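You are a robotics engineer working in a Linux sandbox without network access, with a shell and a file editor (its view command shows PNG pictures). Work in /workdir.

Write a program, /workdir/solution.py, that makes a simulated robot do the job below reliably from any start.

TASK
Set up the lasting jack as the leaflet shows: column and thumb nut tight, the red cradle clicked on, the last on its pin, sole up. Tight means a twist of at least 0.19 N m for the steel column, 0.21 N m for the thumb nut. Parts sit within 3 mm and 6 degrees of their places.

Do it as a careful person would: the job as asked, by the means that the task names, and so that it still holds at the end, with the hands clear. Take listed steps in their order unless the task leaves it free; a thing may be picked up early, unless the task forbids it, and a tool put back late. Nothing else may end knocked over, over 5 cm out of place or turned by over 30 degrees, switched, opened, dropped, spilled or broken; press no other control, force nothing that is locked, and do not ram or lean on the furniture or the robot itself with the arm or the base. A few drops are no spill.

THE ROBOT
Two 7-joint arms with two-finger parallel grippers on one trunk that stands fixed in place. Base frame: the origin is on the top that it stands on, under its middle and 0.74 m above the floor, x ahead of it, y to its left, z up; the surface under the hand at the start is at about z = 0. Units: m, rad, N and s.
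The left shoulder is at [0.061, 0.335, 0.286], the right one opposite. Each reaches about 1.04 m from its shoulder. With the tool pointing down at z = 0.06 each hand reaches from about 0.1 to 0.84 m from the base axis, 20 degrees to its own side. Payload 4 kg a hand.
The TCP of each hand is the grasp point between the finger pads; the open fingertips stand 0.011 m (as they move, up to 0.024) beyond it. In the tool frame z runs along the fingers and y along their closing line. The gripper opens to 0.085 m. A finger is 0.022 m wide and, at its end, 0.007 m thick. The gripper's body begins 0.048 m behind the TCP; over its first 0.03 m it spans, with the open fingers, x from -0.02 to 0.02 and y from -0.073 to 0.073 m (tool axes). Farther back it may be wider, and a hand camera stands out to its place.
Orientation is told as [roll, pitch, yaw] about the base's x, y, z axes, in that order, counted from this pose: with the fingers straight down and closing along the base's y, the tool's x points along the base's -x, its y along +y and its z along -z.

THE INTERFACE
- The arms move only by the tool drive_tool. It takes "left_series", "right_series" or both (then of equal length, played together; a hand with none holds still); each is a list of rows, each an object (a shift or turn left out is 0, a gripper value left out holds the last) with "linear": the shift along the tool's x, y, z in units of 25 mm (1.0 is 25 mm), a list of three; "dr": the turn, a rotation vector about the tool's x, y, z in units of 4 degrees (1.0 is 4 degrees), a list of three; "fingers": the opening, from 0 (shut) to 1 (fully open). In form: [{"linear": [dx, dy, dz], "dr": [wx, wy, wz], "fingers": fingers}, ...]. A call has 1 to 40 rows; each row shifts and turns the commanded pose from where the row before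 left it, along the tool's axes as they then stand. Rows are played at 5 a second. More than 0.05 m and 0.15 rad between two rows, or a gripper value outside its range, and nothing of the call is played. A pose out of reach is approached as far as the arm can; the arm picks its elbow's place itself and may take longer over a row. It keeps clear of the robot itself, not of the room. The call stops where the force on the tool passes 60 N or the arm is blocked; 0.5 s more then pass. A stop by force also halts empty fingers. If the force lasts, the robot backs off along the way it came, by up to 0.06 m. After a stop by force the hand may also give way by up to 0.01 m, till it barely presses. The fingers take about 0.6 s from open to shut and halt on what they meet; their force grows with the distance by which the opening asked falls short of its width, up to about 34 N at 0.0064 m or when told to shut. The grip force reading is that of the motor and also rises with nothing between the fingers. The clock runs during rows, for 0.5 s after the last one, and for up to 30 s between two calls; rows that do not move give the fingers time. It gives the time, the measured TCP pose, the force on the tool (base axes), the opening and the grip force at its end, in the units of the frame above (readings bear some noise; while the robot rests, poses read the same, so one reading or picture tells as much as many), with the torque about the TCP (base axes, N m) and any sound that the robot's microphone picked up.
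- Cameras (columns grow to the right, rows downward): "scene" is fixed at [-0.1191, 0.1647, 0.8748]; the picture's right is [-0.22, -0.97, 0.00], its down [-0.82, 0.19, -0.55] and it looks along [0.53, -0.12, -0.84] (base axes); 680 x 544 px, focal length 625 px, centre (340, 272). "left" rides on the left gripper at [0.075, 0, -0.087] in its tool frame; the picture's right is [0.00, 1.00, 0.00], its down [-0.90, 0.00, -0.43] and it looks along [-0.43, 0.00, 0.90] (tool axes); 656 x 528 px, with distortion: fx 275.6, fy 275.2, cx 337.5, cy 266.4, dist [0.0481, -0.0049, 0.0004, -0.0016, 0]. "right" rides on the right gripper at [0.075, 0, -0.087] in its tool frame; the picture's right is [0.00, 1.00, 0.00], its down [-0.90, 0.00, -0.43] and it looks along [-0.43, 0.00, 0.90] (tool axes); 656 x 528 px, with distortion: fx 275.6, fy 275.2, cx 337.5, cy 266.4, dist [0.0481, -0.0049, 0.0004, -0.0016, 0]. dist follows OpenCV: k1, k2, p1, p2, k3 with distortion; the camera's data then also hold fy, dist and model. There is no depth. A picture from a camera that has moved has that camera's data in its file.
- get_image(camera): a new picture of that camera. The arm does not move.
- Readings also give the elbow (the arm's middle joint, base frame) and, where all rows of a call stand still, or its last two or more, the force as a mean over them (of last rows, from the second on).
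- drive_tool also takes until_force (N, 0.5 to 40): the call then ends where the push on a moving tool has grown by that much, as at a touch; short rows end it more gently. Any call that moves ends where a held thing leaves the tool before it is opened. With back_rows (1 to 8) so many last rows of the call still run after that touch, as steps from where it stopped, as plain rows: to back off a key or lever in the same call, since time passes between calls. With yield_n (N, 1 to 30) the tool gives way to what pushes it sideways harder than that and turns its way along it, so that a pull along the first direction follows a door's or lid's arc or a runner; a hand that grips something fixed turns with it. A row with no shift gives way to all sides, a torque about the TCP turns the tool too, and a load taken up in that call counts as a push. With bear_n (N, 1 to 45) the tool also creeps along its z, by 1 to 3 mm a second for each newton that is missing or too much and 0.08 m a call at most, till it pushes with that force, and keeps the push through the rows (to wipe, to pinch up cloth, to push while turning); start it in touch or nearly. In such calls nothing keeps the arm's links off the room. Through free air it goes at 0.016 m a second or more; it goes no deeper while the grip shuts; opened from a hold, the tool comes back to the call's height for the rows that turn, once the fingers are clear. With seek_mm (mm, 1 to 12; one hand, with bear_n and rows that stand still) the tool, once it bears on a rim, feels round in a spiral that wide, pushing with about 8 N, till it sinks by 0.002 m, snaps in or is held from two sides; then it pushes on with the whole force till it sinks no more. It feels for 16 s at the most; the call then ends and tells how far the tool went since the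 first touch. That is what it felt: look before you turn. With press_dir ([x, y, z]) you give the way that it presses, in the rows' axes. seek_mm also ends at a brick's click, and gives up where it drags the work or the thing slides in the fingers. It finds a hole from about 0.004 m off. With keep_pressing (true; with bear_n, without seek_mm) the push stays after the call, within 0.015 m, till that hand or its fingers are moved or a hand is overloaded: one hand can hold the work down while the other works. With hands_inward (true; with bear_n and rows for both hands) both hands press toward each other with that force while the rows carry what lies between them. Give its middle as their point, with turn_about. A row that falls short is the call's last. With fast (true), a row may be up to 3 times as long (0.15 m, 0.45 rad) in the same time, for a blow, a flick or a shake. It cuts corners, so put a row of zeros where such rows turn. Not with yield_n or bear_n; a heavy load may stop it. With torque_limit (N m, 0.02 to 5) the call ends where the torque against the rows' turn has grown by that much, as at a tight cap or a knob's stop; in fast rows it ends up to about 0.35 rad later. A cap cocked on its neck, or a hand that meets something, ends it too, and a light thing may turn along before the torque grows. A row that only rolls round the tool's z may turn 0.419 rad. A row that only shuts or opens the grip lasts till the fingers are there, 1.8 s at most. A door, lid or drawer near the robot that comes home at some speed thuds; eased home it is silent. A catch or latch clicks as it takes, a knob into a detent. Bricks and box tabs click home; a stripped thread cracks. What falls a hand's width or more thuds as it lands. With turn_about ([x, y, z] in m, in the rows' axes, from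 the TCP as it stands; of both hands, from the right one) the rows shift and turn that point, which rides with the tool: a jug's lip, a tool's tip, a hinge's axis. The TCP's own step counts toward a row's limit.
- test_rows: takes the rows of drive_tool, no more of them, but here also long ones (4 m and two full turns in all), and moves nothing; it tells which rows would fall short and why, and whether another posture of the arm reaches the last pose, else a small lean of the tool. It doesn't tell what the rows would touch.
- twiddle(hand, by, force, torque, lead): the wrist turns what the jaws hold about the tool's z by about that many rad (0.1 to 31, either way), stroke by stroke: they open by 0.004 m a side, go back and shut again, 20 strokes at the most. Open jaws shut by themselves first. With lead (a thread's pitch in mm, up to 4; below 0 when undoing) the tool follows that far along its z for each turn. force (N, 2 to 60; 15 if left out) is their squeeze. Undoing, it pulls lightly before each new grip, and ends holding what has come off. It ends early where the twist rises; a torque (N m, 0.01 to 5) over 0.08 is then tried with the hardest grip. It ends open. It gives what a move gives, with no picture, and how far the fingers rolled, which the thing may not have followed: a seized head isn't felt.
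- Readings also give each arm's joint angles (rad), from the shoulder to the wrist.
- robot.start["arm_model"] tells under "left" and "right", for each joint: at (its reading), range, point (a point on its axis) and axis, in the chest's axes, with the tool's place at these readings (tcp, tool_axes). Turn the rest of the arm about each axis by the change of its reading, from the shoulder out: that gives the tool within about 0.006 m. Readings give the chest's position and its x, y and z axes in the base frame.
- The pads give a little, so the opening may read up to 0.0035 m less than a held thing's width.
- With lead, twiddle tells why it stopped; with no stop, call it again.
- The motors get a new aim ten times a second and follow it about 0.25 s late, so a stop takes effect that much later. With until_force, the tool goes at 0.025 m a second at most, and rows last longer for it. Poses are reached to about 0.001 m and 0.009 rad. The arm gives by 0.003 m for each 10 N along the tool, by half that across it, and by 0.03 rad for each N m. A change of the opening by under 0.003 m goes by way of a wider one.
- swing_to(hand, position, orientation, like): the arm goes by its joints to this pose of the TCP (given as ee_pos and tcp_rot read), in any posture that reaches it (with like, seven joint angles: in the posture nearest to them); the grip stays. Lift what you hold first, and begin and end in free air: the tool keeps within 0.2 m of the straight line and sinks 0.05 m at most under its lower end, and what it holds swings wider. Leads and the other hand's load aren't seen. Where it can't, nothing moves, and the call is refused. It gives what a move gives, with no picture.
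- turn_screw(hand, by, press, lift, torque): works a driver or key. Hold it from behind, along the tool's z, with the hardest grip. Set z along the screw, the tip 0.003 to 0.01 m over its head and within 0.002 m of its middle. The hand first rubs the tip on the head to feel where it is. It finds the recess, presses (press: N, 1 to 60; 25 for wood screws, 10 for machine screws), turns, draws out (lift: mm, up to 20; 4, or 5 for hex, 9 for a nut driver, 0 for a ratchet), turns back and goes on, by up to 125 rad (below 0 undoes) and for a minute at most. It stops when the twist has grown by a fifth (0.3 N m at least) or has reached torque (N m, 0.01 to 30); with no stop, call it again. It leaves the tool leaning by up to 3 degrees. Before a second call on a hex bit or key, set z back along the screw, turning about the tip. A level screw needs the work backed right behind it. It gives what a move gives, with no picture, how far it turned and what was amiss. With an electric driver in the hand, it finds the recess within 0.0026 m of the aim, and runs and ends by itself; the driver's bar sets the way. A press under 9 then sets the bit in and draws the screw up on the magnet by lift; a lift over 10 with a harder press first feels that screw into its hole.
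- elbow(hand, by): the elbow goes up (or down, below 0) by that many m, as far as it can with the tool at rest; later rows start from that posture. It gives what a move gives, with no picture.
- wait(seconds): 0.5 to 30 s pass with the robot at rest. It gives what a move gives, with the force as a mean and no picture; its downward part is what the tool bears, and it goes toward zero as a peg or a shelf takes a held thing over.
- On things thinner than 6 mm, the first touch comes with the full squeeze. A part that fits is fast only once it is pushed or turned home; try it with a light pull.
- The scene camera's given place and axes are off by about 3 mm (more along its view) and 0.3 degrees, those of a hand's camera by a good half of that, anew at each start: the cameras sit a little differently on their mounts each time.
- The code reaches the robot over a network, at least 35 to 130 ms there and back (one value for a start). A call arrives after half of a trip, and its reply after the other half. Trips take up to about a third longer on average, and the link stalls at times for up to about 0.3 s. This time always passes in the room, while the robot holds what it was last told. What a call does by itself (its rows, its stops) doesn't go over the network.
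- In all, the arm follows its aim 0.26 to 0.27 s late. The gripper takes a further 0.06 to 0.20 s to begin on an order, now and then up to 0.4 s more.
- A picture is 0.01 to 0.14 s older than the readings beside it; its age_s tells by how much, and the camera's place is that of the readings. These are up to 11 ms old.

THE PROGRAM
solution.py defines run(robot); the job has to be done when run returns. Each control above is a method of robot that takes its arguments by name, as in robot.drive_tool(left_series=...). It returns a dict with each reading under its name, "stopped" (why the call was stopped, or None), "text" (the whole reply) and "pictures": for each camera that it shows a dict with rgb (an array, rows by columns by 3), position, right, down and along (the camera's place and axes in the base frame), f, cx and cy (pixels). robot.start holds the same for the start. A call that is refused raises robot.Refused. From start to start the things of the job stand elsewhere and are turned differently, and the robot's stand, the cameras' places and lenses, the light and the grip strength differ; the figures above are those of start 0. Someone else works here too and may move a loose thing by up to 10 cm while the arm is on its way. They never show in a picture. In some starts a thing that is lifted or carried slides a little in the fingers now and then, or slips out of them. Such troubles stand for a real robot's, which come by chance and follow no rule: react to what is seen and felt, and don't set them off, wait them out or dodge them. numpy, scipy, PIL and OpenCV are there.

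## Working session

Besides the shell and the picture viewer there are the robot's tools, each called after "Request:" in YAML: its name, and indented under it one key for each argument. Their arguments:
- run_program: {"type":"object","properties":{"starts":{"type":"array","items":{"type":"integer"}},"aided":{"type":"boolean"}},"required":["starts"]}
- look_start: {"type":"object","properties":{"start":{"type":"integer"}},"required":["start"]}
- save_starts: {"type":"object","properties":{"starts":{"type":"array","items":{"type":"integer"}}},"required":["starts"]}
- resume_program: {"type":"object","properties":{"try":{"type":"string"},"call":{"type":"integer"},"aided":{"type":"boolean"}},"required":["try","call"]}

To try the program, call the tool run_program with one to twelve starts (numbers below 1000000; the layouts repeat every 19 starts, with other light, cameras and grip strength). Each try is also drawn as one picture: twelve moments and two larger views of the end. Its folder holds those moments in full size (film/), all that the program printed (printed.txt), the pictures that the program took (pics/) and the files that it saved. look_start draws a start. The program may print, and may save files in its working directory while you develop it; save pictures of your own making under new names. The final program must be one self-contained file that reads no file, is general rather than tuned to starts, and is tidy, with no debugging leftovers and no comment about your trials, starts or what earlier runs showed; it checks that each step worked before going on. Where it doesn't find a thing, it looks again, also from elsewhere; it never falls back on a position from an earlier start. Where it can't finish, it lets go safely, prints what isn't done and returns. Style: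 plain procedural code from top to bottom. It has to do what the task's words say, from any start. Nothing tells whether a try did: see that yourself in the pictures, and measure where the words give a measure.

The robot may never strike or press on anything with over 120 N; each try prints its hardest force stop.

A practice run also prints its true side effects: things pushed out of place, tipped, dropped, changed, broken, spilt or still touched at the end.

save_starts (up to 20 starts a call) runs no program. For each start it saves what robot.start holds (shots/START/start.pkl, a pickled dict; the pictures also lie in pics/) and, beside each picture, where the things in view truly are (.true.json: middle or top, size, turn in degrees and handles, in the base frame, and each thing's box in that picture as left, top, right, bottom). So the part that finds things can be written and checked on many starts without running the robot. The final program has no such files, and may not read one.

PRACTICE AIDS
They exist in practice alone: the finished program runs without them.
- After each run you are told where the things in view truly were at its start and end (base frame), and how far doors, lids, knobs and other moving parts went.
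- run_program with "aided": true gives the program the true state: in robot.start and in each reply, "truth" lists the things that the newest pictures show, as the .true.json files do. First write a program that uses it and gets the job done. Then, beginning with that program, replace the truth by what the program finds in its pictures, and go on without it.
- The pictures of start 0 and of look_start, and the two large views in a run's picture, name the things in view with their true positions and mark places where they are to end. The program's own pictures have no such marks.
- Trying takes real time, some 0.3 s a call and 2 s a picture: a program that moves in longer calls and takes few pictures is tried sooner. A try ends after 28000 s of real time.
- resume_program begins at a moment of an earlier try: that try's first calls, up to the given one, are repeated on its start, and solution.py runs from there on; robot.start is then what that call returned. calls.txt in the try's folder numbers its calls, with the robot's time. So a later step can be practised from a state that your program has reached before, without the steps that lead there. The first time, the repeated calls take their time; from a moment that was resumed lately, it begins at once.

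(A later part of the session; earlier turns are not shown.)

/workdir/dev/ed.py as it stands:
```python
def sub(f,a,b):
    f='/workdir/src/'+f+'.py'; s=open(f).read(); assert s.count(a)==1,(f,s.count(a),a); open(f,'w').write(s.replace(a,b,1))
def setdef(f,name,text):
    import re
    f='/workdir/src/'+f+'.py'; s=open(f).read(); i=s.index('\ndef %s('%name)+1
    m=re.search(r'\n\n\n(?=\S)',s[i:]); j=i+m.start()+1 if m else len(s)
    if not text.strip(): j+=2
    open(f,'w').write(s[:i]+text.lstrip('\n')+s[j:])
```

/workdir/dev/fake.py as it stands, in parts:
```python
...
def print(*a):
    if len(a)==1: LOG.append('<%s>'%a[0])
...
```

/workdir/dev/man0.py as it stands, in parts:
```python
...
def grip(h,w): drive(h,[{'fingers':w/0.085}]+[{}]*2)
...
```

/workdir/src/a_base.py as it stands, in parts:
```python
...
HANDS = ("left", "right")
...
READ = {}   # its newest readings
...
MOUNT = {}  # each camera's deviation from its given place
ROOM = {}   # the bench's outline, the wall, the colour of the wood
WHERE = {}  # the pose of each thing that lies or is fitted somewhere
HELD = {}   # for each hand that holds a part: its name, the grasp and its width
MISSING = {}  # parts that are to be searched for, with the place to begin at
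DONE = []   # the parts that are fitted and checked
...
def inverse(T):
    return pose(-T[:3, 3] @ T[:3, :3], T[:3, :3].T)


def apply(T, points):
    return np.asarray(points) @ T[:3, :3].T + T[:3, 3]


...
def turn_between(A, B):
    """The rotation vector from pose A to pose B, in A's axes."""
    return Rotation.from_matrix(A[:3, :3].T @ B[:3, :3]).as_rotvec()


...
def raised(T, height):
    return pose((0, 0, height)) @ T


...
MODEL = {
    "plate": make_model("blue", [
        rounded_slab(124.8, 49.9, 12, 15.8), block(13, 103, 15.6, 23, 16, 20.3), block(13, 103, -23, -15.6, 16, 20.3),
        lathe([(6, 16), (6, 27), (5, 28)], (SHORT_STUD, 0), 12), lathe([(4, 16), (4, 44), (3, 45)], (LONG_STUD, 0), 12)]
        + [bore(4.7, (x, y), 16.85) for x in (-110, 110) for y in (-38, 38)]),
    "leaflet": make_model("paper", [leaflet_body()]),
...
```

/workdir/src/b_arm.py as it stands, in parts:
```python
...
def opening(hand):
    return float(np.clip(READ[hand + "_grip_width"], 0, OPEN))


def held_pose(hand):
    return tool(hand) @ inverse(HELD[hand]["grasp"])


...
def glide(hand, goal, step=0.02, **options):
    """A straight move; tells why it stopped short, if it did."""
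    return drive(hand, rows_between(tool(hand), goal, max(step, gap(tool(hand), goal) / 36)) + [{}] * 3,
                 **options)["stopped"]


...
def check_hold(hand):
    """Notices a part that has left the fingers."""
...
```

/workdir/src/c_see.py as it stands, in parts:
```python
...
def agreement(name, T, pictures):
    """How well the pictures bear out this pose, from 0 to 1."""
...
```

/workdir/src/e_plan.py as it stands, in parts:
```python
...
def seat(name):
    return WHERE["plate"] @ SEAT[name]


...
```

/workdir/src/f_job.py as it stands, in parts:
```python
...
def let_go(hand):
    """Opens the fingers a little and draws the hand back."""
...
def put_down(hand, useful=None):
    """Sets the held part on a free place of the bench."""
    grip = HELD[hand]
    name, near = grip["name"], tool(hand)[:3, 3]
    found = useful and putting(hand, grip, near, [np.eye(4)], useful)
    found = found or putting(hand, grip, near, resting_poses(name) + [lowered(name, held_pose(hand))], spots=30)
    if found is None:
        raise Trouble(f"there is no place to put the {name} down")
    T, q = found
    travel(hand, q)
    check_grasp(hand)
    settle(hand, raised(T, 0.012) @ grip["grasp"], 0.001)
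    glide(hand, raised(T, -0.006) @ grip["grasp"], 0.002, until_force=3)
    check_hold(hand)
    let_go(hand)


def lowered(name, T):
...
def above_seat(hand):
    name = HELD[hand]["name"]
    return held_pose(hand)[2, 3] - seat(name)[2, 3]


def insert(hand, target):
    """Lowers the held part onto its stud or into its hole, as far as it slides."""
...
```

```bash
cd /workdir; df -h . | tail -1; du -sh runs; cat > dev/tail.py <<'E'


# ================================================================ DEV LOGGING
import pickle as _pk, time as _tm, traceback as _tb, copy as _cp
_F = open('log.txt', 'w'); _N = [0, 0]; _TRUE = {}
_NAMES = {'brass pin':'pin','toe slide':'slide','black spacer':'spacer','green last':'last','steel column':'column','thumb nut':'nut','toe cradle':'cradle','pin holder':'holder','leaflet':'leaflet'}
np.set_printoptions(precision=3, suppress=True, linewidth=220)
def _log(*a):
    _F.write(' '.join(str(x) for x in a) + '\n'); _F.flush()
def _mm(v): return '[' + ' '.join('%.1f' % (x * 1000) for x in v) + ']'
def _dg(v): return '[' + ' '.join('%.1f' % np.degrees(x) for x in v) + ']'
def _P(T): return 'None' if T is None else _mm(T[:3, 3]) + ' tilt %.1f yaw %.1f' % (np.degrees(np.arccos(np.clip(T[2, 2], -1, 1))), np.degrees(np.arctan2(T[1, 0], T[0, 0])))
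def _vs(name, T):
    t = _TRUE.get(name)
    if t is None or T is None: return ''
    V = MODEL[name]['vertices']; c = apply(T, (V.max(0) + V.min(0)) / 2)
    return ' | err ' + _mm(c - t['centre']) + ' true tilt %s yaw %s' % (t.get('tilt'), t.get('yaw'))
_call0 = call
def call(control, **k):
    try: r = _call0(control, **k)
    except Trouble as e:
        _N[1] += 0; _log('   REFUSED', control, e); raise
    _N[1] += 1
    h = k.get('hand') or k.get('camera') or ('left' if 'left_series' in k else 'right')
    if r.get('truth'):
        tr = r['truth']; tr = tr['things'] if isinstance(tr, dict) else tr
        for t in tr: _TRUE[_NAMES.get(t['name'], t['name'])] = t
    o = {a: b for a, b in k.items() if a not in ('left_series', 'right_series', 'hand', 'camera', 'position', 'orientation', 'like')}
    s = '   #%d %.1f %s %s%s' % (_N[1], r['clock'], control[:5], h[0], len(k.get(h + '_series', ())) or '')
    if h in HANDS and control != 'get_image':
        s += ' p%s r%s F%s T%s w%.1f g%.0f' % (_mm(r[h + '_ee_pos']), _dg(r[h + '_tcp_rot']), r[h + '_contact_force'], r[h + '_ft_torque'], r[h + '_grip_width'] * 1000, r[h + '_grip_force'])
    extra = {a: b for a, b in r.items() if not a.startswith(('left', 'right', 'chest')) and a not in ('clock', 'stopped', 'text', 'pictures', 'truth')}
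    _log(s, o or '', extra or '', ('STOP ' + str(r['stopped'])[:110]) if r['stopped'] else '')
    if 'seek_mm' in k or 'bear_n' in k or extra: _log('      TEXT', [l for l in r['text'].split('\n') if not l.startswith(('left', 'right', 'chest', 'clock'))][:4])
    if control == 'get_image':
        p = r['pictures'][k['camera']]
        _pk.dump({**p, 'rgb': cv2.imencode('.png', p['rgb'])[1], 'cam': k['camera'], 'read': {a: b for a, b in READ.items() if a.startswith(('left', 'right'))}, 'truth': r.get('truth'), 'call': _N[1],
                  'state': _cp.deepcopy(dict(MOUNT=MOUNT, ROOM=ROOM, WHERE=WHERE, HELD=HELD, MISSING=MISSING, DONE=DONE))}, open('v%03d.pkl' % _N[0], 'wb'))
        _log('      PIC v%03d' % _N[0]); _N[0] += 1
    return r
def _wrap(name, after=None, before=None):
    if name not in globals(): return
    f = globals()[name]
    def g(*a, **k):
        if before: _log('>', name, before(*a, **k))
        t0 = _tm.process_time()
        try: r = f(*a, **k)
        except Trouble as e:
            if before or not getattr(e, 'seen', 0): _log('!!', name, 'TROUBLE', e)
            e.seen = 1; raise
        if after: _log('<', name, after(r, *a, **k), 'cpu %.1f' % (_tm.process_time() - t0))
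        return r
    globals()[name] = g
def _plan(r, name, *a):
    return name + ' ' + ('None' if r is None else '%s w%.0f tilt %.0f q %s' % (r['hand'], r['grip']['width'] * 1000, np.degrees(np.arccos(np.clip(-(WHERE.get(name, np.eye(4)) @ r['grip']['grasp'])[2, 2], -1, 1))), r['q']))
_wrap('find', lambda r, n, *a: '%s %s %.2f%s' % (n, _P(r[0]), r[1], _vs(n, r[0])))
_wrap('calibrate', lambda r, p: _P(WHERE['plate']) + ' agr %.2f ' % agreement('plate', WHERE['plate'], p[-6:]) + ' '.join(c + _mm(M[:3, 3]) + _dg(turn_between(np.eye(4), M)) for c, M in MOUNT.items()))
_wrap('map_bench', lambda r, p: '%s leaflet %s' % (ROOM['bench'].ravel(), _P(WHERE['leaflet'])))
for _n in ('plan_straight', 'plan_passing', 'plan_moving'): _wrap(_n, _plan)
_G0 = {}
def _g0(h, *a): _G0[h] = HELD[h]['grasp']; return h + ' ' + HELD[h]['name']
_wrap('check_grasp', lambda r, h, *a: 'part moved in tool axes %s %s%s -> %s %s' % (_mm(apply(inverse(HELD[h]['grasp']), MODEL[HELD[h]['name']]['centre']) - apply(inverse(_G0[h]), MODEL[HELD[h]['name']]['centre'])), _dg(turn_between(_G0[h], HELD[h]['grasp'])), _vs(HELD[h]['name'], held_pose(h)), _P(held_pose(h)), r), _g0)
_wrap('close_on', lambda r, h, g, T: '%s w %.1f %s%s' % (g['name'], opening(h) * 1000, _P(T), _vs(g['name'], T)))
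_wrap('pick_up', lambda r, h, g, q: '%s %s missing %s' % (g['name'], r, list(MISSING)), lambda h, g, q: '%s %s %s' % (h, g['name'], _P(WHERE[g['name']])))
_wrap('search', lambda r, n: n + _P(WHERE.get(n)) + _vs(n, WHERE.get(n)), lambda n: n)
_wrap('insert', lambda r, h, t: 'above %.1f' % (above_seat(h) * 1000), lambda h, t: h + ' ' + _P(t))
_wrap('screw_down', lambda r, h, *a: 'above %.1f' % (above_seat(h) * 1000), lambda h, t, s: '%.2f' % s)
_wrap('twist', lambda r, h: '%.3f' % r)
_wrap('press_home', lambda r, h, *a: '%s above %.1f' % (r, above_seat(h) * 1000))
_wrap('seated', lambda r, n, *a: '%s %s%s' % (n, r, _vs(n, seat(n))))
_wrap('fitting', None); _wrap('travel', None); _wrap('go_in', None)
_wrap('put_down', lambda r, *a: '', lambda h, *a: h)
_wrap('pass_over', lambda r, *a: '', lambda h, *a: h)
_wrap('fit', lambda r, n: n, lambda n: '=========== ' + n)
_run0 = run
def run(robot):
    _pk.dump({k: v for k, v in robot.start.items() if k != 'pictures'}, open('start.pkl', 'wb'))
    try: _run0(robot)
    except Exception:
        _log(_tb.format_exc()); print(_tb.format_exc()[-400:])
    _log('END', READ['clock'], 'cpu', _tm.process_time())
E
cat > dev/mk.sh <<'E'
#!/bin/bash
# mk.sh [dev]
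cd /workdir; cat src/a_base.py src/b_arm.py src/c_see.py src/d_look.py src/e_plan.py src/f_job.py > solution.py
[ "$1" = dev ] && cat dev/tail.py >> solution.py
[ -n "$2" ] && cat $2 >> solution.py
python -m py_compile solution.py && wc -l solution.py; rm -rf __pycache__
E
chmod +x dev/mk.sh
python - <<'E'
import sys; sys.path.insert(0,'dev')
from ed import *
sub('f_job','''    glide(hand, raised(T, -0.006) @ grip["grasp"], 0.002, until_force=3)
    check_hold(hand)
    let_go(hand)
''','''    glide(hand, raised(T, -0.006) @ grip["grasp"], 0.002, until_force=3)
    check_hold(hand)
    let_go(hand)
    WHERE[name] = T
''')
E
dev/mk.sh dev; cat /tmp/f1.txt | tail -3
```

```text
/dev/vda        252G  1.9G   80G   3% /
355M	runs
1739 solution.py
5 col:R0/33 s2.1 pin:R0/9 sli:R0/18 spa:R0/26 nut:L0/32 s1.6 cra:L0/22 las:R20/54 las:L80/53 | sim 358 cpu 19
6 col:R0/33 s2.1 pin:R0/9 sli:R0/18 spa:L0/26 nut:L0/32 s1.6 cra:L0/22 las:L0/53 las:R90/54 | sim 423 cpu 33
7 col:R0/33 s2.1 pin:R0/9 sli:R0/18 spa:R0/26 nut:R0/32 s1.6 cra:R0/22 las:L0/53 las:R90/54 | sim 409 cpu 89
```

Request:
run_program:
  starts: [3,4,6,12]
  aided: true

```text
start 3: the program ran to its end; ended at 12 s after 4 calls; force stops 0; side effects: none; picture: runs/013_start3/film.png
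truly, at the start (base frame, m): brass pin middle [0.376, 0.313, 0.026], turned 63.0 degrees; toe slide middle [0.22, -0.21, 0.057], turned -23.0 degrees; black spacer middle [0.426, -0.335, 0.005], turned -105.0 degrees; green last middle [0.252, 0.272, 0.033], turned 157.0 degrees; steel column middle [0.378, 0.059, 0.038], turned -141.0 degrees; thumb nut middle [0.373, -0.062, 0.009], turned 156.0 degrees; toe cradle middle [0.373, -0.144, 0.011], turned 171.0 degrees; pin holder middle [0.38, 0.23, 0.008], turned -85.0 degrees; leaflet middle [0.586, 0.033, 0.133], turned -89.0 degrees
truly, at the end (base frame, m): brass pin middle [0.376, 0.313, 0.026], turned 63.0 degrees; toe slide middle [0.22, -0.21, 0.057], turned -23.0 degrees; black spacer middle [0.426, -0.335, 0.005], turned -105.0 degrees; green last middle [0.252, 0.272, 0.033], turned 157.0 degrees; steel column middle [0.378, 0.059, 0.038], turned -141.0 degrees; thumb nut middle [0.373, -0.062, 0.009], turned 156.0 degrees; toe cradle middle [0.373, -0.144, 0.011], turned 171.0 degrees; leaflet middle [0.586, 0.033, 0.133], turned -89.0 degrees
  ~~~~~~~~~~~~^^^^^^^^^
  File "solution.py", line 582, in take_picture
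    given = call("get_image", camera=camera)["pictures"][camera]
            ~~~~^^^^^^^^^^^^^^^^^^^^^^^^^^^^
  File "solution.py", line 1687, in call
    s = '   #%d %.1f %s %s%s' % (_N[1], r['clock'], control[:5], h[0], len(k.get(h + '_series', ())) or '')
                                        ~^^^^^^^^^
KeyError: 'clock'

start 4: the program ran to its end; ended at 12 s after 5 calls; force stops 0; side effects: none; picture: runs/013_start4/film.png
truly, at the start (base frame, m): brass pin middle [0.078, 0.082, 0.026], turned 119.0 degrees; toe slide middle [0.269, -0.095, 0.057], turned 0.0 degrees; black spacer middle [0.359, -0.276, 0.005], turned -64.0 degrees; green last middle [0.264, 0.462, 0.033], turned 0.0 degrees; steel column middle [0.264, 0.2, 0.038], turned 78.0 degrees; thumb nut middle [0.156, 0.045, 0.009], turned -87.0 degrees; toe cradle middle [0.393, -0.15, 0.011], turned 133.0 degrees; leaflet middle [0.561, 0.001, 0.133], turned -93.0 degrees; pin holder middle [0.33, 0.28, 0.008], turned -85.0 degrees
truly, at the end (base frame, m): brass pin middle [0.078, 0.082, 0.026], turned 119.0 degrees; toe slide middle [0.269, -0.095, 0.057], turned 0.0 degrees; black spacer middle [0.359, -0.276, 0.005], turned -64.0 degrees; green last middle [0.264, 0.462, 0.033], turned 0.0 degrees; steel column middle [0.264, 0.2, 0.038], turned 78.0 degrees; thumb nut middle [0.156, 0.045, 0.009], turned -87.0 degrees; toe cradle middle [0.393, -0.15, 0.011], turned 133.0 degrees; leaflet middle [0.561, 0.001, 0.133], turned -93.0 degrees
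  ~~~~~~~~~~~~^^^^^^^^^
  File "solution.py", line 582, in take_picture
    given = call("get_image", camera=camera)["pictures"][camera]
            ~~~~^^^^^^^^^^^^^^^^^^^^^^^^^^^^
  File "solution.py", line 1687, in call
    s = '   #%d %.1f %s %s%s' % (_N[1], r['clock'], control[:5], h[0], len(k.get(h + '_series', ())) or '')
                                        ~^^^^^^^^^
KeyError: 'clock'

start 6: the program ran to its end; ended at 13 s after 5 calls; force stops 0; side effects: none; picture: runs/013_start6/film.png
truly, at the start (base frame, m): brass pin middle [0.231, 0.12, 0.026], turned 23.0 degrees; toe slide middle [0.36, 0.006, 0.057], turned 78.0 degrees; black spacer middle [0.114, -0.188, 0.005], turned -74.0 degrees; green last middle [0.392, 0.505, 0.033], turned -144.0 degrees; steel column middle [0.375, 0.196, 0.038], turned 147.0 degrees; thumb nut middle [0.2, 0.026, 0.009], turned 148.0 degrees; toe cradle middle [0.294, -0.129, 0.011], turned 109.0 degrees; leaflet middle [0.579, 0.174, 0.133], turned -85.0 degrees; pin holder middle [0.38, 0.33, 0.008], turned -85.0 degrees
truly, at the end (base frame, m): brass pin middle [0.231, 0.12, 0.026], turned 23.0 degrees; toe slide middle [0.36, 0.006, 0.057], turned 78.0 degrees; black spacer middle [0.114, -0.188, 0.005], turned -74.0 degrees; green last middle [0.392, 0.505, 0.033], turned -144.0 degrees; steel column middle [0.375, 0.196, 0.038], turned 147.0 degrees; thumb nut middle [0.2, 0.026, 0.009], turned 148.0 degrees; toe cradle middle [0.294, -0.129, 0.011], turned 109.0 degrees; leaflet middle [0.579, 0.174, 0.133], turned -85.0 degrees
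  ~~~~~~~~~~~~^^^^^^^^^
  File "solution.py", line 582, in take_picture
    given = call("get_image", camera=camera)["pictures"][camera]
            ~~~~^^^^^^^^^^^^^^^^^^^^^^^^^^^^
  File "solution.py", line 1687, in call
    s = '   #%d %.1f %s %s%s' % (_N[1], r['clock'], control[:5], h[0], len(k.get(h + '_series', ())) or '')
                                        ~^^^^^^^^^
KeyError: 'clock'

start 12: the program ran to its end; ended at 13 s after 5 calls; force stops 0; side effects: none; picture: runs/013_start12/film.png
truly, at the start (base frame, m): brass pin middle [0.195, 0.14, 0.026], turned 19.0 degrees; toe slide middle [0.172, 0.015, 0.057], turned -38.0 degrees; black spacer middle [0.394, -0.15, 0.005], turned -119.0 degrees; green last middle [0.224, 0.336, 0.033], turned 127.0 degrees; steel column middle [0.358, 0.186, 0.038], turned 84.0 degrees; thumb nut middle [0.32, -0.143, 0.009], turned 131.0 degrees; toe cradle middle [0.249, -0.092, 0.011], turned 95.0 degrees; pin holder middle [0.38, 0.33, 0.008], turned -85.0 degrees; leaflet middle [0.617, 0.056, 0.133], turned -99.0 degrees
truly, at the end (base frame, m): brass pin middle [0.195, 0.14, 0.026], turned 19.0 degrees; toe slide middle [0.172, 0.015, 0.057], turned -38.0 degrees; black spacer middle [0.394, -0.15, 0.005], turned -119.0 degrees; green last middle [0.224, 0.336, 0.033], turned 127.0 degrees; steel column middle [0.358, 0.186, 0.038], turned 84.0 degrees; thumb nut middle [0.32, -0.143, 0.009], turned 131.0 degrees; toe cradle middle [0.249, -0.092, 0.011], turned 95.0 degrees; leaflet middle [0.617, 0.056, 0.133], turned -99.0 degrees
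  ~~~~~~~~~~~~^^^^^^^^^
  File "solution.py", line 582, in take_picture
    given = call("get_image", camera=camera)["pictures"][camera]
            ~~~~^^^^^^^^^^^^^^^^^^^^^^^^^^^^
  File "solution.py", line 1687, in call
    s = '   #%d %.1f %s %s%s' % (_N[1], r['clock'], control[:5], h[0], len(k.get(h + '_series', ())) or '')
                                        ~^^^^^^^^^
KeyError: 'clock'
```

```bash
cd /workdir; sed -i "s/(_N\[1\], r\['clock'\], control/(_N[1], READ['clock'], control/" dev/tail.py; cat runs/013_start3/log.txt | head -12; dev/mk.sh dev; cat /tmp/f1.txt | tail -2
```

```text
   #1 1.6 drive l5 p[423.0 180.9 359.8] r[0.0 0.0 0.0] F[0.2, 0.0, -0.2] T[0.02, 0.0, 0.03] w85.4 g0   
   #2 3.4 drive r6 p[428.5 -166.0 360.2] r[0.0 0.0 0.0] F[0.2, 0.9, -0.1] T[-0.02, 0.04, 0.05] w85.0 g0   
   #3 11.7 swing l p[467.1 328.8 701.4] r[0.1 59.7 -179.7] F[0.2, -0.3, 0.6] T[-0.04, -0.01, 0.0] w85.4 g0   
Traceback (most recent call last):
  File "solution.py", line 1736, in run
    try: _run0(robot)
         ~~~~~^^^^^^^
  File "solution.py", line 1647, in run
    survey()
    ~~~~~~^^
  File "solution.py", line 1074, in survey
    pictures = [take_picture("scene")]
1739 solution.py
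8 col:R0/33 s2.1 pin:R0/9 sli:L0/18 spa:L0/26 nut:L0/32 s1.6 cra:L0/58 las:L0/53 las:R90/54 | sim 383 cpu 21
9 col:R0/33 s2.1 pin:R0/9 sli:R0/18 spa:R0/26 nut:R0/32 s1.6 cra:L0/22 las:L0/53 las:R90/54 | sim 435 cpu 20
```

Request:
run_program:
  starts: [3,4,6,12]
  aided: true

```text
start 3: the program ran to its end; ended at 655 s after 318 calls; force stops 0; side effects: none; picture: runs/014_start3/film.png
truly, at the start (base frame, m): brass pin middle [0.376, 0.313, 0.026], turned 63.0 degrees; toe slide middle [0.22, -0.21, 0.057], turned -23.0 degrees; black spacer middle [0.426, -0.335, 0.005], turned -105.0 degrees; green last middle [0.252, 0.272, 0.033], turned 157.0 degrees; steel column middle [0.378, 0.059, 0.038], turned -141.0 degrees; thumb nut middle [0.373, -0.062, 0.009], turned 156.0 degrees; toe cradle middle [0.373, -0.144, 0.011], turned 171.0 degrees; pin holder middle [0.38, 0.23, 0.008], turned -85.0 degrees; leaflet middle [0.586, 0.033, 0.133], turned -89.0 degrees
truly, at the end (base frame, m): brass pin middle [0.29, 0.075, 0.097], turned 18.0 degrees; toe slide middle [0.29, -0.057, 0.073], turned -90.0 degrees; black spacer middle [0.29, -0.088, 0.031], turned -60.0 degrees; green last middle [0.252, 0.272, 0.033], turned 157.0 degrees; steel column middle [0.29, 0.075, 0.054], turned -141.0 degrees; thumb nut middle [0.29, -0.088, 0.051], turned -70.0 degrees; toe cradle middle [0.373, -0.144, 0.011], turned 171.0 degrees; leaflet middle [0.586, 0.033, 0.133], turned -89.0 degrees; pin holder middle [0.38, 0.23, 0.008], turned -85.0 degrees
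the column slipped out of the fingers
column -1.2 0.66
pin -0.4 0.66
slide 6.3 0.51
spacer 0.3 0.62
the nut did not get tight
lution.py", line 1705, in g
    try: r = f(*a, **k)
             ~^^^^^^^^^
  File "solution.py", line 564, in travel
    swing(hand, q)
    ~~~~~^^^^^^^^^
  File "solution.py", line 552, in swing
    check_hold(hand)
    ~~~~~~~~~~^^^^^^
  File "solution.py", line 540, in check_hold
    raise Trouble(f"the {name} slipped out of the fingers")
<run_path>.Trouble: the nut slipped out of the fingers

start 4: the program ran to its end; ended at 718 s after 326 calls; force stops 1, the hardest at 65 N; side effects: jack nut is still touched; picture: runs/014_start4/film.png
truly, at the start (base frame, m): brass pin middle [0.078, 0.082, 0.026], turned 119.0 degrees; toe slide middle [0.269, -0.095, 0.057], turned 0.0 degrees; black spacer middle [0.359, -0.276, 0.005], turned -64.0 degrees; green last middle [0.264, 0.462, 0.033], turned 0.0 degrees; steel column middle [0.264, 0.2, 0.038], turned 78.0 degrees; thumb nut middle [0.156, 0.045, 0.009], turned -87.0 degrees; toe cradle middle [0.393, -0.15, 0.011], turned 133.0 degrees; leaflet middle [0.561, 0.001, 0.133], turned -93.0 degrees; pin holder middle [0.33, 0.28, 0.008], turned -85.0 degrees
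truly, at the end (base frame, m): brass pin middle [0.24, 0.125, 0.097], turned 104.0 degrees; toe slide middle [0.24, -0.007, 0.073], turned -90.0 degrees; black spacer middle [0.24, -0.038, 0.03], turned 12.0 degrees; green last middle [0.264, 0.462, 0.033], turned 0.0 degrees; steel column middle [0.24, 0.125, 0.054], turned 77.0 degrees; thumb nut middle [0.24, -0.038, 0.044], turned -153.0 degrees; toe cradle middle [0.393, -0.15, 0.011], turned 133.0 degrees; leaflet middle [0.561, 0.001, 0.133], turned -93.0 degrees; pin holder middle [0.33, 0.28, 0.008], turned -85.0 degrees
column 0.1 0.59
pin -0.7 0.55
slide -1.1 0.51
spacer -0.4 0.52
the nut did not get tight
ution.py", line 564, in travel
    swing(hand, q)
    ~~~~~^^^^^^^^^
  File "solution.py", line 554, in swing
    raise Trouble(f"the {hand} arm was stopped on its way: {reply['stopped']}")
<run_path>.Trouble: the right arm was stopped on its way: stopped (right hand): the force on the tool passed its limit at 65 N (the readings are from after the stop); the commanded pose is now the measured one

start 6: the program ran to its end; ended at 1042 s after 464 calls; force stops 0; side effects: jack pin on the floor; picture: runs/014_start6/film.png
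truly, at the start (base frame, m): brass pin middle [0.231, 0.12, 0.026], turned 23.0 degrees; toe slide middle [0.36, 0.006, 0.057], turned 78.0 degrees; black spacer middle [0.114, -0.188, 0.005], turned -74.0 degrees; green last middle [0.392, 0.505, 0.033], turned -144.0 degrees; steel column middle [0.375, 0.196, 0.038], turned 147.0 degrees; thumb nut middle [0.2, 0.026, 0.009], turned 148.0 degrees; toe cradle middle [0.294, -0.129, 0.011], turned 109.0 degrees; leaflet middle [0.579, 0.174, 0.133], turned -85.0 degrees; pin holder middle [0.38, 0.33, 0.008], turned -85.0 degrees
truly, at the end (base frame, m): toe slide middle [0.29, 0.043, 0.073], turned -90.0 degrees; black spacer middle [0.136, -0.084, 0.005], turned -67.0 degrees; green last middle [0.463, 0.234, 0.023], turned 55.0 degrees; steel column middle [0.411, 0.167, 0.016], turned 2.0 degrees; thumb nut middle [0.29, 0.012, 0.044], turned 91.0 degrees; toe cradle middle [0.29, 0.078, 0.131], turned 90.0 degrees
the column slipped out of the fingers
the right arm was stopped on its way: stopped (right hand): the held thing left the tool; the commanded pose is now the measured one
no hand can take the column as it lies
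pin 0.9 0.22
slide -0.8 0.42
the spacer slipped out of the fingers
the fingers closed to 0 mm, which is not the spacer
the spacer slipped out of the fingers
nut -0.8 0.65
cradle -1.1 0.86
swing_to was refused: it found no way there; nothing moved
last 21.0 0.0

start 12: the program ran to its end; ended at 344 s after 144 calls; force stops 1, the hardest at 62 N; side effects: jack column is still touched; picture: runs/014_start12/film.png
truly, at the start (base frame, m): brass pin middle [0.195, 0.14, 0.026], turned 19.0 degrees; toe slide middle [0.172, 0.015, 0.057], turned -38.0 degrees; black spacer middle [0.394, -0.15, 0.005], turned -119.0 degrees; green last middle [0.224, 0.336, 0.033], turned 127.0 degrees; steel column middle [0.358, 0.186, 0.038], turned 84.0 degrees; thumb nut middle [0.32, -0.143, 0.009], turned 131.0 degrees; toe cradle middle [0.249, -0.092, 0.011], turned 95.0 degrees; pin holder middle [0.38, 0.33, 0.008], turned -85.0 degrees; leaflet middle [0.617, 0.056, 0.133], turned -99.0 degrees
truly, at the end (base frame, m): brass pin middle [0.195, 0.14, 0.026], turned 19.0 degrees; toe slide middle [0.172, 0.015, 0.057], turned -38.0 degrees; black spacer middle [0.394, -0.15, 0.005], turned -119.0 degrees; green last middle [0.224, 0.336, 0.033], turned 127.0 degrees; steel column middle [0.29, 0.175, 0.054], turned 84.0 degrees; thumb nut middle [0.32, -0.143, 0.009], turned 131.0 degrees; toe cradle middle [0.249, -0.092, 0.011], turned 95.0 degrees; pin holder middle [0.38, 0.33, 0.008], turned -85.0 degrees; leaflet middle [0.617, 0.056, 0.133], turned -99.0 degrees
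the column did not get tight
ution.py", line 564, in travel
    swing(hand, q)
    ~~~~~^^^^^^^^^
  File "solution.py", line 554, in swing
    raise Trouble(f"the {hand} arm was stopped on its way: {reply['stopped']}")
<run_path>.Trouble: the right arm was stopped on its way: stopped (right hand): the force on the tool passed its limit at 62 N (the readings are from after the stop); the commanded pose is now the measured one
```

```bash
cd /workdir; cut -c1-230 runs/014_start3/log.txt | grep -v "PIC\|get_i" | sed -n '20,150p'
```

```text
   #20 45.1 drive l2 p[470.7 191.3 385.9] r[5.7 36.6 -178.0] F[-0.1, 0.5, 0.1] T[0.01, 0.02, -0.01] w85.4 g0   
      TEXT ['taken']
   #22 47.7 swing l p[389.1 132.1 383.0] r[4.5 8.7 -179.7] F[0.2, -0.5, 0.5] T[0.03, 0.0, 0.0] w85.4 g0   
   #23 48.7 drive l2 p[389.2 132.3 382.8] r[4.5 8.7 -179.7] F[0.3, 0.6, -0.3] T[0.01, 0.01, 0.02] w85.4 g0   
      TEXT ['taken']
   #25 50.5 swing l p[216.4 130.5 421.7] r[6.6 -5.7 179.6] F[0.6, -0.8, 0.9] T[0.0, 0.03, 0.0] w85.4 g0   
   #26 51.5 drive l2 p[216.9 130.7 421.1] r[6.5 -5.9 179.6] F[0.3, 0.5, 0.0] T[0.04, -0.02, 0.01] w85.4 g0   
      TEXT ['taken']
   #28 55.7 swing l p[261.5 254.3 393.1] r[-15.5 24.4 -122.8] F[0.5, -0.4, -0.2] T[0.01, -0.06, -0.04] w85.4 g0   
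   #29 56.6 drive l2 p[261.8 254.5 392.8] r[-15.7 24.2 -122.8] F[0.2, -0.4, 0.1] T[-0.01, 0.01, 0.0] w85.4 g0   
      TEXT ['taken']
< find plate [289.8 -0.5 -0.0] tilt 0.0 yaw -90.0 0.51 cpu 4.5
< map_bench [-0.65  -0.355  0.645  0.49 ] leaflet [591.6 31.9 -0.0] tilt 0.0 yaw -89.7 cpu 1.0
   #31 65.6 swing l p[267.7 -1.0 192.8] r[-0.1 0.1 179.8] F[-0.6, 0.4, -0.1] T[-0.02, -0.03, -0.02] w85.4 g0   
   #32 66.6 drive l2 p[267.9 -0.8 193.2] r[0.0 0.1 179.9] F[0.3, -0.7, 0.1] T[-0.02, -0.03, -0.02] w85.4 g0   
      TEXT ['taken']
   #34 71.6 swing l p[270.6 56.1 190.8] r[13.8 4.7 133.8] F[-0.3, -0.4, 0.2] T[0.0, 0.0, 0.02] w85.4 g0   
   #35 76.3 swing l p[290.3 103.8 195.9] r[-0.1 25.8 90.2] F[0.9, -0.4, -0.5] T[0.01, 0.0, 0.01] w85.4 g0   
   #36 77.3 drive l2 p[290.3 103.7 195.8] r[-0.1 25.8 90.2] F[-0.1, -0.6, 0.2] T[-0.01, 0.02, -0.01] w85.4 g0   
      TEXT ['taken']
   #38 80.3 swing l p[311.6 -0.7 193.3] r[0.1 -0.1 0.0] F[-0.8, 0.4, -0.4] T[-0.02, -0.01, -0.02] w85.4 g0   
   #39 81.3 drive l2 p[311.6 -0.5 193.4] r[0.1 -0.1 0.1] F[0.6, 0.0, 0.0] T[-0.03, -0.02, -0.02] w85.4 g0   
      TEXT ['taken']
   #41 85.7 swing l p[493.5 115.0 435.1] r[-27.2 12.5 87.5] F[0.2, -0.5, -0.2] T[0.01, 0.01, 0.02] w85.4 g0   
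   #42 89.6 swing l p[467.5 329.1 701.2] r[-0.6 59.8 179.5] F[0.1, -0.1, 0.8] T[0.01, 0.0, 0.02] w85.4 g0   
   #43 92.0 swing r p[474.1 -100.6 430.4] r[-15.2 25.8 176.4] F[-0.8, 0.0, -0.8] T[-0.03, -0.02, 0.04] w85.0 g0   
   #44 94.2 swing r p[267.3 -0.6 193.7] r[-0.1 0.0 179.8] F[-0.2, 0.3, -1.6] T[-0.01, 0.02, 0.0] w85.0 g0   
   #45 95.2 drive r2 p[267.6 -0.9 193.8] r[-0.2 -0.1 179.8] F[0.7, -0.2, 0.0] T[-0.04, 0.01, -0.02] w85.0 g0   
      TEXT ['taken']
   #47 98.2 swing r p[289.5 -76.0 209.8] r[0.1 -25.8 89.9] F[0.1, -0.1, -0.5] T[0.0, 0.04, -0.01] w85.0 g0   
   #48 99.1 drive r2 p[289.5 -76.1 209.7] r[0.0 -25.8 90.0] F[0.2, 0.0, -0.5] T[0.0, -0.01, -0.02] w85.0 g0   
      TEXT ['taken']
   #50 105.8 swing r p[291.4 -41.1 199.4] r[-12.8 5.9 -134.0] F[-0.4, 0.1, 0.6] T[0.02, 0.03, 0.0] w85.0 g0   
   #51 111.9 swing r p[311.9 -0.9 193.3] r[-0.1 0.2 0.1] F[-0.4, 0.0, -0.5] T[-0.01, -0.04, -0.01] w85.0 g0   
   #52 112.9 drive r2 p[312.0 -0.8 193.6] r[-0.1 0.2 0.1] F[1.0, -0.2, 0.7] T[0.01, 0.0, 0.02] w85.0 g0   
      TEXT ['taken']
< calibrate [289.9 0.0 -0.0] tilt 0.0 yaw -90.0 agr 0.53 left[-1.3 1.5 -4.3][-0.1 0.0 0.0] right[-1.4 0.4 -2.6][-0.1 0.1 0.0] scene[0.5 0.3 -1.4][0.0 0.1 0.0] cpu 1.0
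< find last [251.1 272.7 -0.0] tilt 0.0 yaw -112.9 0.86 | err [-0.1 0.4 0.0] true tilt 0 yaw 157.0 cpu 1.2
< find cradle [373.2 -144.7 -0.0] tilt 0.0 yaw 171.4 0.81 | err [0.2 -0.7 -0.0] true tilt 0 yaw 171.0 cpu 0.8
< find slide [227.8 -212.8 0.0] tilt 0.0 yaw -22.7 0.47 | err [7.8 -2.8 -0.5] true tilt 0 yaw -23.0 cpu 8.1
< find column [378.0 58.5 -0.0] tilt 0.0 yaw -0.0 0.59 | err [0.0 -0.5 -0.5] true tilt 0 yaw -141.0 cpu 2.1
< find nut [372.8 -62.1 -0.0] tilt 0.0 yaw -0.0 0.73 | err [-0.2 -0.1 -0.0] true tilt 0 yaw 156.0 cpu 0.9
< find pin [375.6 313.3 0.0] tilt 0.0 yaw 0.0 0.69 | err [-0.4 0.3 0.0] true tilt 0 yaw 63.0 cpu 0.5
< find spacer [426.1 -334.6 -0.0] tilt 0.0 yaw 0.0 0.60 | err [0.1 0.4 -0.5] true tilt 0 yaw -105.0 cpu 1.3
< find holder [382.4 192.6 -0.0] tilt 0.0 yaw 92.6 0.28 | err [2.4 -37.4 0.0] true tilt 0 yaw -85.0 cpu 4.2
> fit =========== column
< plan_straight column right w33 tilt 0 q [ 0.882  0.592 -0.     1.534 -0.     1.015  2.26 ] cpu 1.6
> pick_up right column [378.0 58.5 -0.0] tilt 0.0 yaw -0.0
   #54 136.1 swing r p[378.4 58.9 159.3] r[-0.2 0.3 0.0] F[0.1, 0.0, -0.3] T[-0.02, 0.02, 0.01] w85.0 g0   
   #55 137.1 drive r2 p[378.1 58.8 159.8] r[-0.1 0.2 0.1] F[0.4, -1.0, 0.5] T[-0.01, -0.01, -0.01] w85.0 g0   
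      TEXT ['taken']
   #57 138.9 drive r3 p[378.2 58.9 159.7] r[-0.1 0.2 0.1] F[-0.7, -1.3, -0.3] T[0.0, -0.02, 0.01] w47.2 g0   
   #58 140.6 drive r6 p[377.8 58.5 104.9] r[0.1 -0.3 0.1] F[0.0, -0.2, 0.1] T[-0.02, -0.02, 0.02] w47.2 g0   
   #59 143.2 drive r5 p[377.6 58.5 70.2] r[-0.1 0.1 -0.2] F[0.6, -0.6, -0.3] T[-0.01, -0.01, -0.02] w47.2 g0 {'until_force': 7}  
   #60 144.6 drive r4 p[377.9 58.7 69.6] r[-0.1 0.1 -0.2] F[-0.2, -0.7, 0.0] T[0.0, -0.02, 0.03] w47.2 g0   
   #61 146.2 drive r3 p[377.9 58.8 69.6] r[-0.1 0.1 -0.2] F[-0.3, 0.4, 0.2] T[0.03, 0.0, 0.0] w32.3 g25   
< close_on column w 32.3 [377.8 58.7 -0.0] tilt 0.0 yaw -0.0 | err [-0.2 -0.3 -0.5] true tilt 0 yaw -141.0 cpu 0.0
   #62 148.0 drive r6 p[378.0 59.5 110.1] r[-0.1 0.1 -0.2] F[0.5, 0.2, -4.7] T[0.01, 0.0, -0.05] w32.3 g25   
< pick_up column True missing [] cpu 0.4
   #63 149.7 swing r p[289.9 75.5 138.3] r[0.0 0.2 15.1] F[0.1, -0.1, 0.2] T[0.0, 0.01, -0.01] w10.2 g3   
!! travel TROUBLE the column slipped out of the fingers
!! fit TROUBLE the column slipped out of the fingers
> fit =========== column
> search column
   #64 151.7 drive r3 p[290.1 75.1 137.8] r[0.1 0.1 15.1] F[-0.3, -0.4, 0.7] T[0.02, -0.02, 0.01] w85.3 g0   
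   #65 153.3 swing r p[304.3 83.6 226.5] r[0.0 -0.1 30.1] F[-0.7, -0.8, 0.2] T[0.03, -0.06, 0.03] w85.3 g0   
   #66 154.3 drive r2 p[304.0 83.8 226.8] r[0.0 -0.1 30.0] F[-0.9, 0.3, 0.1] T[-0.01, 0.0, 0.01] w85.3 g0   
      TEXT ['taken']
< find column [291.6 69.7 31.9] tilt 89.5 yaw 20.7 0.84 | err [-0.3 0.5 0.2] true tilt 90 yaw -160.0 cpu 2.3
   #68 164.7 swing r p[301.8 22.8 218.0] r[-13.9 6.0 -132.7] F[-0.1, 0.3, -0.7] T[0.02, -0.01, 0.01] w85.3 g0   
   #69 172.4 swing r p[312.1 -42.5 213.3] r[13.3 -22.2 57.6] F[-0.7, 0.9, 0.0] T[0.01, 0.0, 0.06] w85.3 g0   
   #70 173.3 drive r2 p[312.1 -42.5 213.2] r[13.3 -22.2 57.6] F[0.3, 0.2, 0.0] T[0.01, 0.0, 0.0] w85.3 g0   
      TEXT ['taken']
< find column [291.5 69.6 31.9] tilt 89.5 yaw 20.8 0.81 | err [-0.4 0.5 0.2] true tilt 90 yaw -160.0 cpu 4.9
< search column[291.5 69.6 31.9] tilt 89.5 yaw 20.8 | err [-0.4 0.5 0.2] true tilt 90 yaw -160.0 cpu 7.9
< plan_straight column None cpu 0.0
< plan_straight column left w33 tilt 89 q [ 0.385  0.291  0.003  2.054 -0.001  0.797 -0.119] cpu 1.0
< plan_moving column right w33 tilt 20 q [ 0.608  0.438 -0.001  2.054 -0.585  0.645 -1.349] cpu 2.4
> pick_up right column [291.5 69.6 31.9] tilt 89.5 yaw 20.8
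   #72 184.1 swing r p[324.2 -18.6 126.1] r[-0.1 -20.3 110.4] F[-0.3, 0.3, 0.0] T[-0.01, 0.0, 0.01] w85.3 g0   
   #73 185.1 drive r2 p[324.2 -18.4 126.5] r[-0.2 -20.3 110.4] F[0.1, 0.7, 0.1] T[-0.02, 0.0, 0.01] w85.3 g0   
      TEXT ['taken']
   #75 186.9 drive r3 p[324.2 -18.5 126.4] r[-0.2 -20.3 110.9] F[-0.8, 0.0, -0.3] T[0.01, -0.01, 0.01] w47.2 g0   
   #76 188.7 drive r6 p[317.1 -2.6 74.6] r[0.2 -19.7 109.8] F[0.2, 0.5, 0.6] T[-0.01, -0.02, -0.03] w47.2 g0   
   #77 190.1 drive r4 p[317.8 0.1 74.1] r[0.2 -20.2 110.3] F[0.0, 0.6, 0.2] T[-0.02, -0.03, -0.04] w47.2 g0   
   #78 191.4 drive r4 p[318.3 -1.1 75.0] r[-0.3 -20.2 110.5] F[0.6, -0.2, 1.2] T[0.05, -0.06, 0.0] w47.2 g0   
   #79 194.0 drive r5 p[313.4 10.1 41.2] r[-0.2 -20.1 110.0] F[0.5, -0.4, -0.2] T[0.0, 0.0, 0.02] w47.2 g0 {'until_force': 7}  
   #80 195.4 drive r4 p[313.6 9.5 41.3] r[0.3 -19.6 110.3] F[0.2, -0.2, -0.2] T[0.0, -0.01, -0.01] w47.2 g0   
   #81 196.8 drive r4 p[314.0 9.3 42.4] r[0.3 -20.1 110.3] F[0.6, 0.5, -0.6] T[0.0, -0.01, 0.01] w47.2 g0   
   #82 198.1 drive r4 p[313.5 10.1 41.1] r[-0.2 -20.1 110.5] F[0.2, -0.5, 0.6] T[-0.02, -0.01, 0.02] w47.2 g0   
   #83 199.7 drive r3 p[313.7 9.8 41.9] r[-0.5 -20.0 110.2] F[2.8, -2.2, 0.9] T[-0.13, 0.02, 0.0] w31.4 g25   
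< close_on column w 31.4 [291.6 69.4 31.9] tilt 89.5 yaw 20.5 | err [-0.5 0.2 0.2] true tilt 90 yaw -160.0 cpu 0.0
   #84 201.3 drive r5 p[311.7 9.7 81.8] r[-0.5 -20.0 110.2] F[-0.8, -0.7, -4.1] T[-0.1, -0.05, -0.01] w31.4 g25   
< pick_up column True missing [] cpu 0.4
> put_down right
< plan_straight column left w33 tilt 0 q [ 0.385  0.291  0.003  2.054 -0.001  0.797 -0.119] cpu 0.6
   #85 204.3 swing r p[311.7 10.4 122.6] r[-0.6 -20.1 110.3] F[0.0, -0.4, -4.0] T[-0.11, -0.06, -0.01] w31.4 g25   
   #86 211.2 swing r p[279.7 107.9 112.8] r[-45.2 -9.1 -159.0] F[-0.2, 0.3, -4.4] T[-0.01, -0.1, 0.0] w31.4 g25   
   #87 218.1 swing r p[381.8 190.9 123.4] r[0.4 69.5 -82.3] F[0.1, -0.8, -4.2] T[-0.04, 0.0, -0.01] w31.4 g26   
   #88 219.0 swing r p[380.8 191.0 104.0] r[0.4 69.5 -82.3] F[-0.1, -0.2, -4.0] T[-0.06, -0.01, -0.02] w31.4 g25   
> check_grasp right column
   #89 219.9 drive r2 p[380.6 191.0 104.0] r[0.4 69.5 -82.3] F[0.3, -1.1, -5.0] T[-0.09, 0.01, 0.0] w31.4 g25   
      TEXT ['taken']
< check_grasp part moved in tool axes [-1.7 -0.0 1.8] [-0.1 1.3 -0.3] | err [0.3 0.5 -2.4] true tilt 0 yaw 53.0 -> [379.3 200.6 38.2] tilt 1.3 yaw -150.2 None cpu 0.1
   #91 221.7 drive r5 p[381.3 187.6 78.9] r[1.2 70.9 -81.5] F[0.0, 0.7, 2.7] T[0.07, 0.01, -0.02] w31.4 g25   
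   #92 223.0 drive r4 p[381.7 188.1 78.8] r[0.3 70.9 -81.8] F[-0.3, -2.1, 6.6] T[-0.03, 0.01, -0.01] w31.4 g25   
   #93 224.4 drive r4 p[381.4 189.2 79.0] r[0.9 70.7 -81.9] F[0.0, -1.3, 7.5] T[-0.04, 0.11, 0.0] w31.4 g25   
   #94 225.8 drive r4 p[381.6 189.3 78.8] r[0.9 71.0 -81.8] F[-0.7, -1.8, 9.3] T[-0.02, 0.12, 0.03] w31.4 g24   
   #95 227.1 drive r4 p[381.5 189.7 78.8] r[1.6 71.1 -80.6] F[1.0, -1.1, 9.8] T[0.06, 0.12, -0.02] w31.4 g25   
   #96 228.1 drive r13 p[381.3 189.7 79.0] r[0.9 70.5 -81.3] F[-0.1, -0.1, -1.3] T[0.04, 0.09, 0.02] w31.4 g24 {'until_force': 3} {'stopped in row 2 (right hand)': "the force on the tool changed by as much as was asked; the comman
      TEXT ["stopped in row 2 (right hand): the force on the tool changed by as much as was asked; the commanded pose now lies on the row's line, as far along as the tool got"]
   #97 229.7 drive r3 p[381.2 189.8 79.3] r[0.9 70.5 -81.3] F[-0.4, 0.2, -0.2] T[-0.03, -0.01, 0.0] w47.7 g0   
   #98 231.9 drive r8 p[391.5 105.6 109.1] r[1.0 70.4 -81.4] F[0.4, 0.4, -0.9] T[0.04, 0.01, 0.0] w47.1 g0   
< put_down  cpu 2.0
< plan_straight column left w33 tilt 0 q [ 0.385  0.291  0.003  2.054 -0.001  0.797 -0.119] cpu 1.1
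> pick_up left column [380.0 200.0 0.0] tilt 0.0 yaw -150.0
   #99 237.2 swing r p[438.7 40.1 268.4] r[-22.5 55.4 -104.3] F[-0.6, 0.3, 1.1] T[0.0, 0.01, 0.0] w47.5 g0   
   #100 240.7 swing r p[508.2 -116.2 430.6] r[-6.7 37.1 -127.5] F[-0.2, -0.4, 0.4] T[-0.02, 0.01, 0.0] w47.5 g0   
   #101 244.3 swing r p[466.7 -328.2 701.7] r[-0.3 59.5 179.6] F[0.2, 0.1, 0.0] T[-0.02, 0.0, -0.04] w47.6 g0   
   #102 246.4 swing l p[516.5 240.7 406.3] r[1.9 29.8 172.8] F[0.0, 0.7, -0.1] T[-0.01, 0.1, 0.01] w85.4 g0   
   #103 248.3 swing l p[379.9 200.0 160.0] r[-0.2 -0.1 164.8] F[0.1, -0.4, 0.9] T[0.03, -0.03, -0.02] w85.4 g0   
   #104 249.3 drive l2 p[380.3 200.1 160.3] r[-0.1 -0.1 164.9] F[0.0, -0.8, 0.2] T[0.0, 0.02, -0.05] w85.4 g0   
      TEXT ['taken']
< pick_up column False missing ['column'] cpu 1.1
> search column
   #106 251.2 swing l p[365.9 208.1 227.3] r[0.1 0.2 150.0] F[-0.4, -0.3, -0.5] T[0.0, -0.02, 0.0] w85.4 g0   
   #107 252.1 drive l2 p[366.0 208.1 226.8] r[0.1 0.1 150.1] F[0.7, -0.4, 0.5] T[0.02, 0.01, -0.02] w85.4 g0   
      TEXT ['taken']
< find column [380.4 196.6 15.9] tilt 89.5 yaw 5.4 0.80 | err [-0.2 0.3 0.2] true tilt 89 yaw 5.0 cpu 5.1
   #109 260.3 swing l p[311.1 109.9 208.0] r[-25.1 -6.2 121.5] F[-0.3, -0.9, -0.3] T[0.03, 0.0, -0.01] w85.4 g0   
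   #110 261.3 drive l2 p[311.3 110.1 208.1] r[-25.1 -6.2 121.6] F[0.3, 0.4, 0.0] T[0.02, -0.03, 0.02] w85.4 g0   
```

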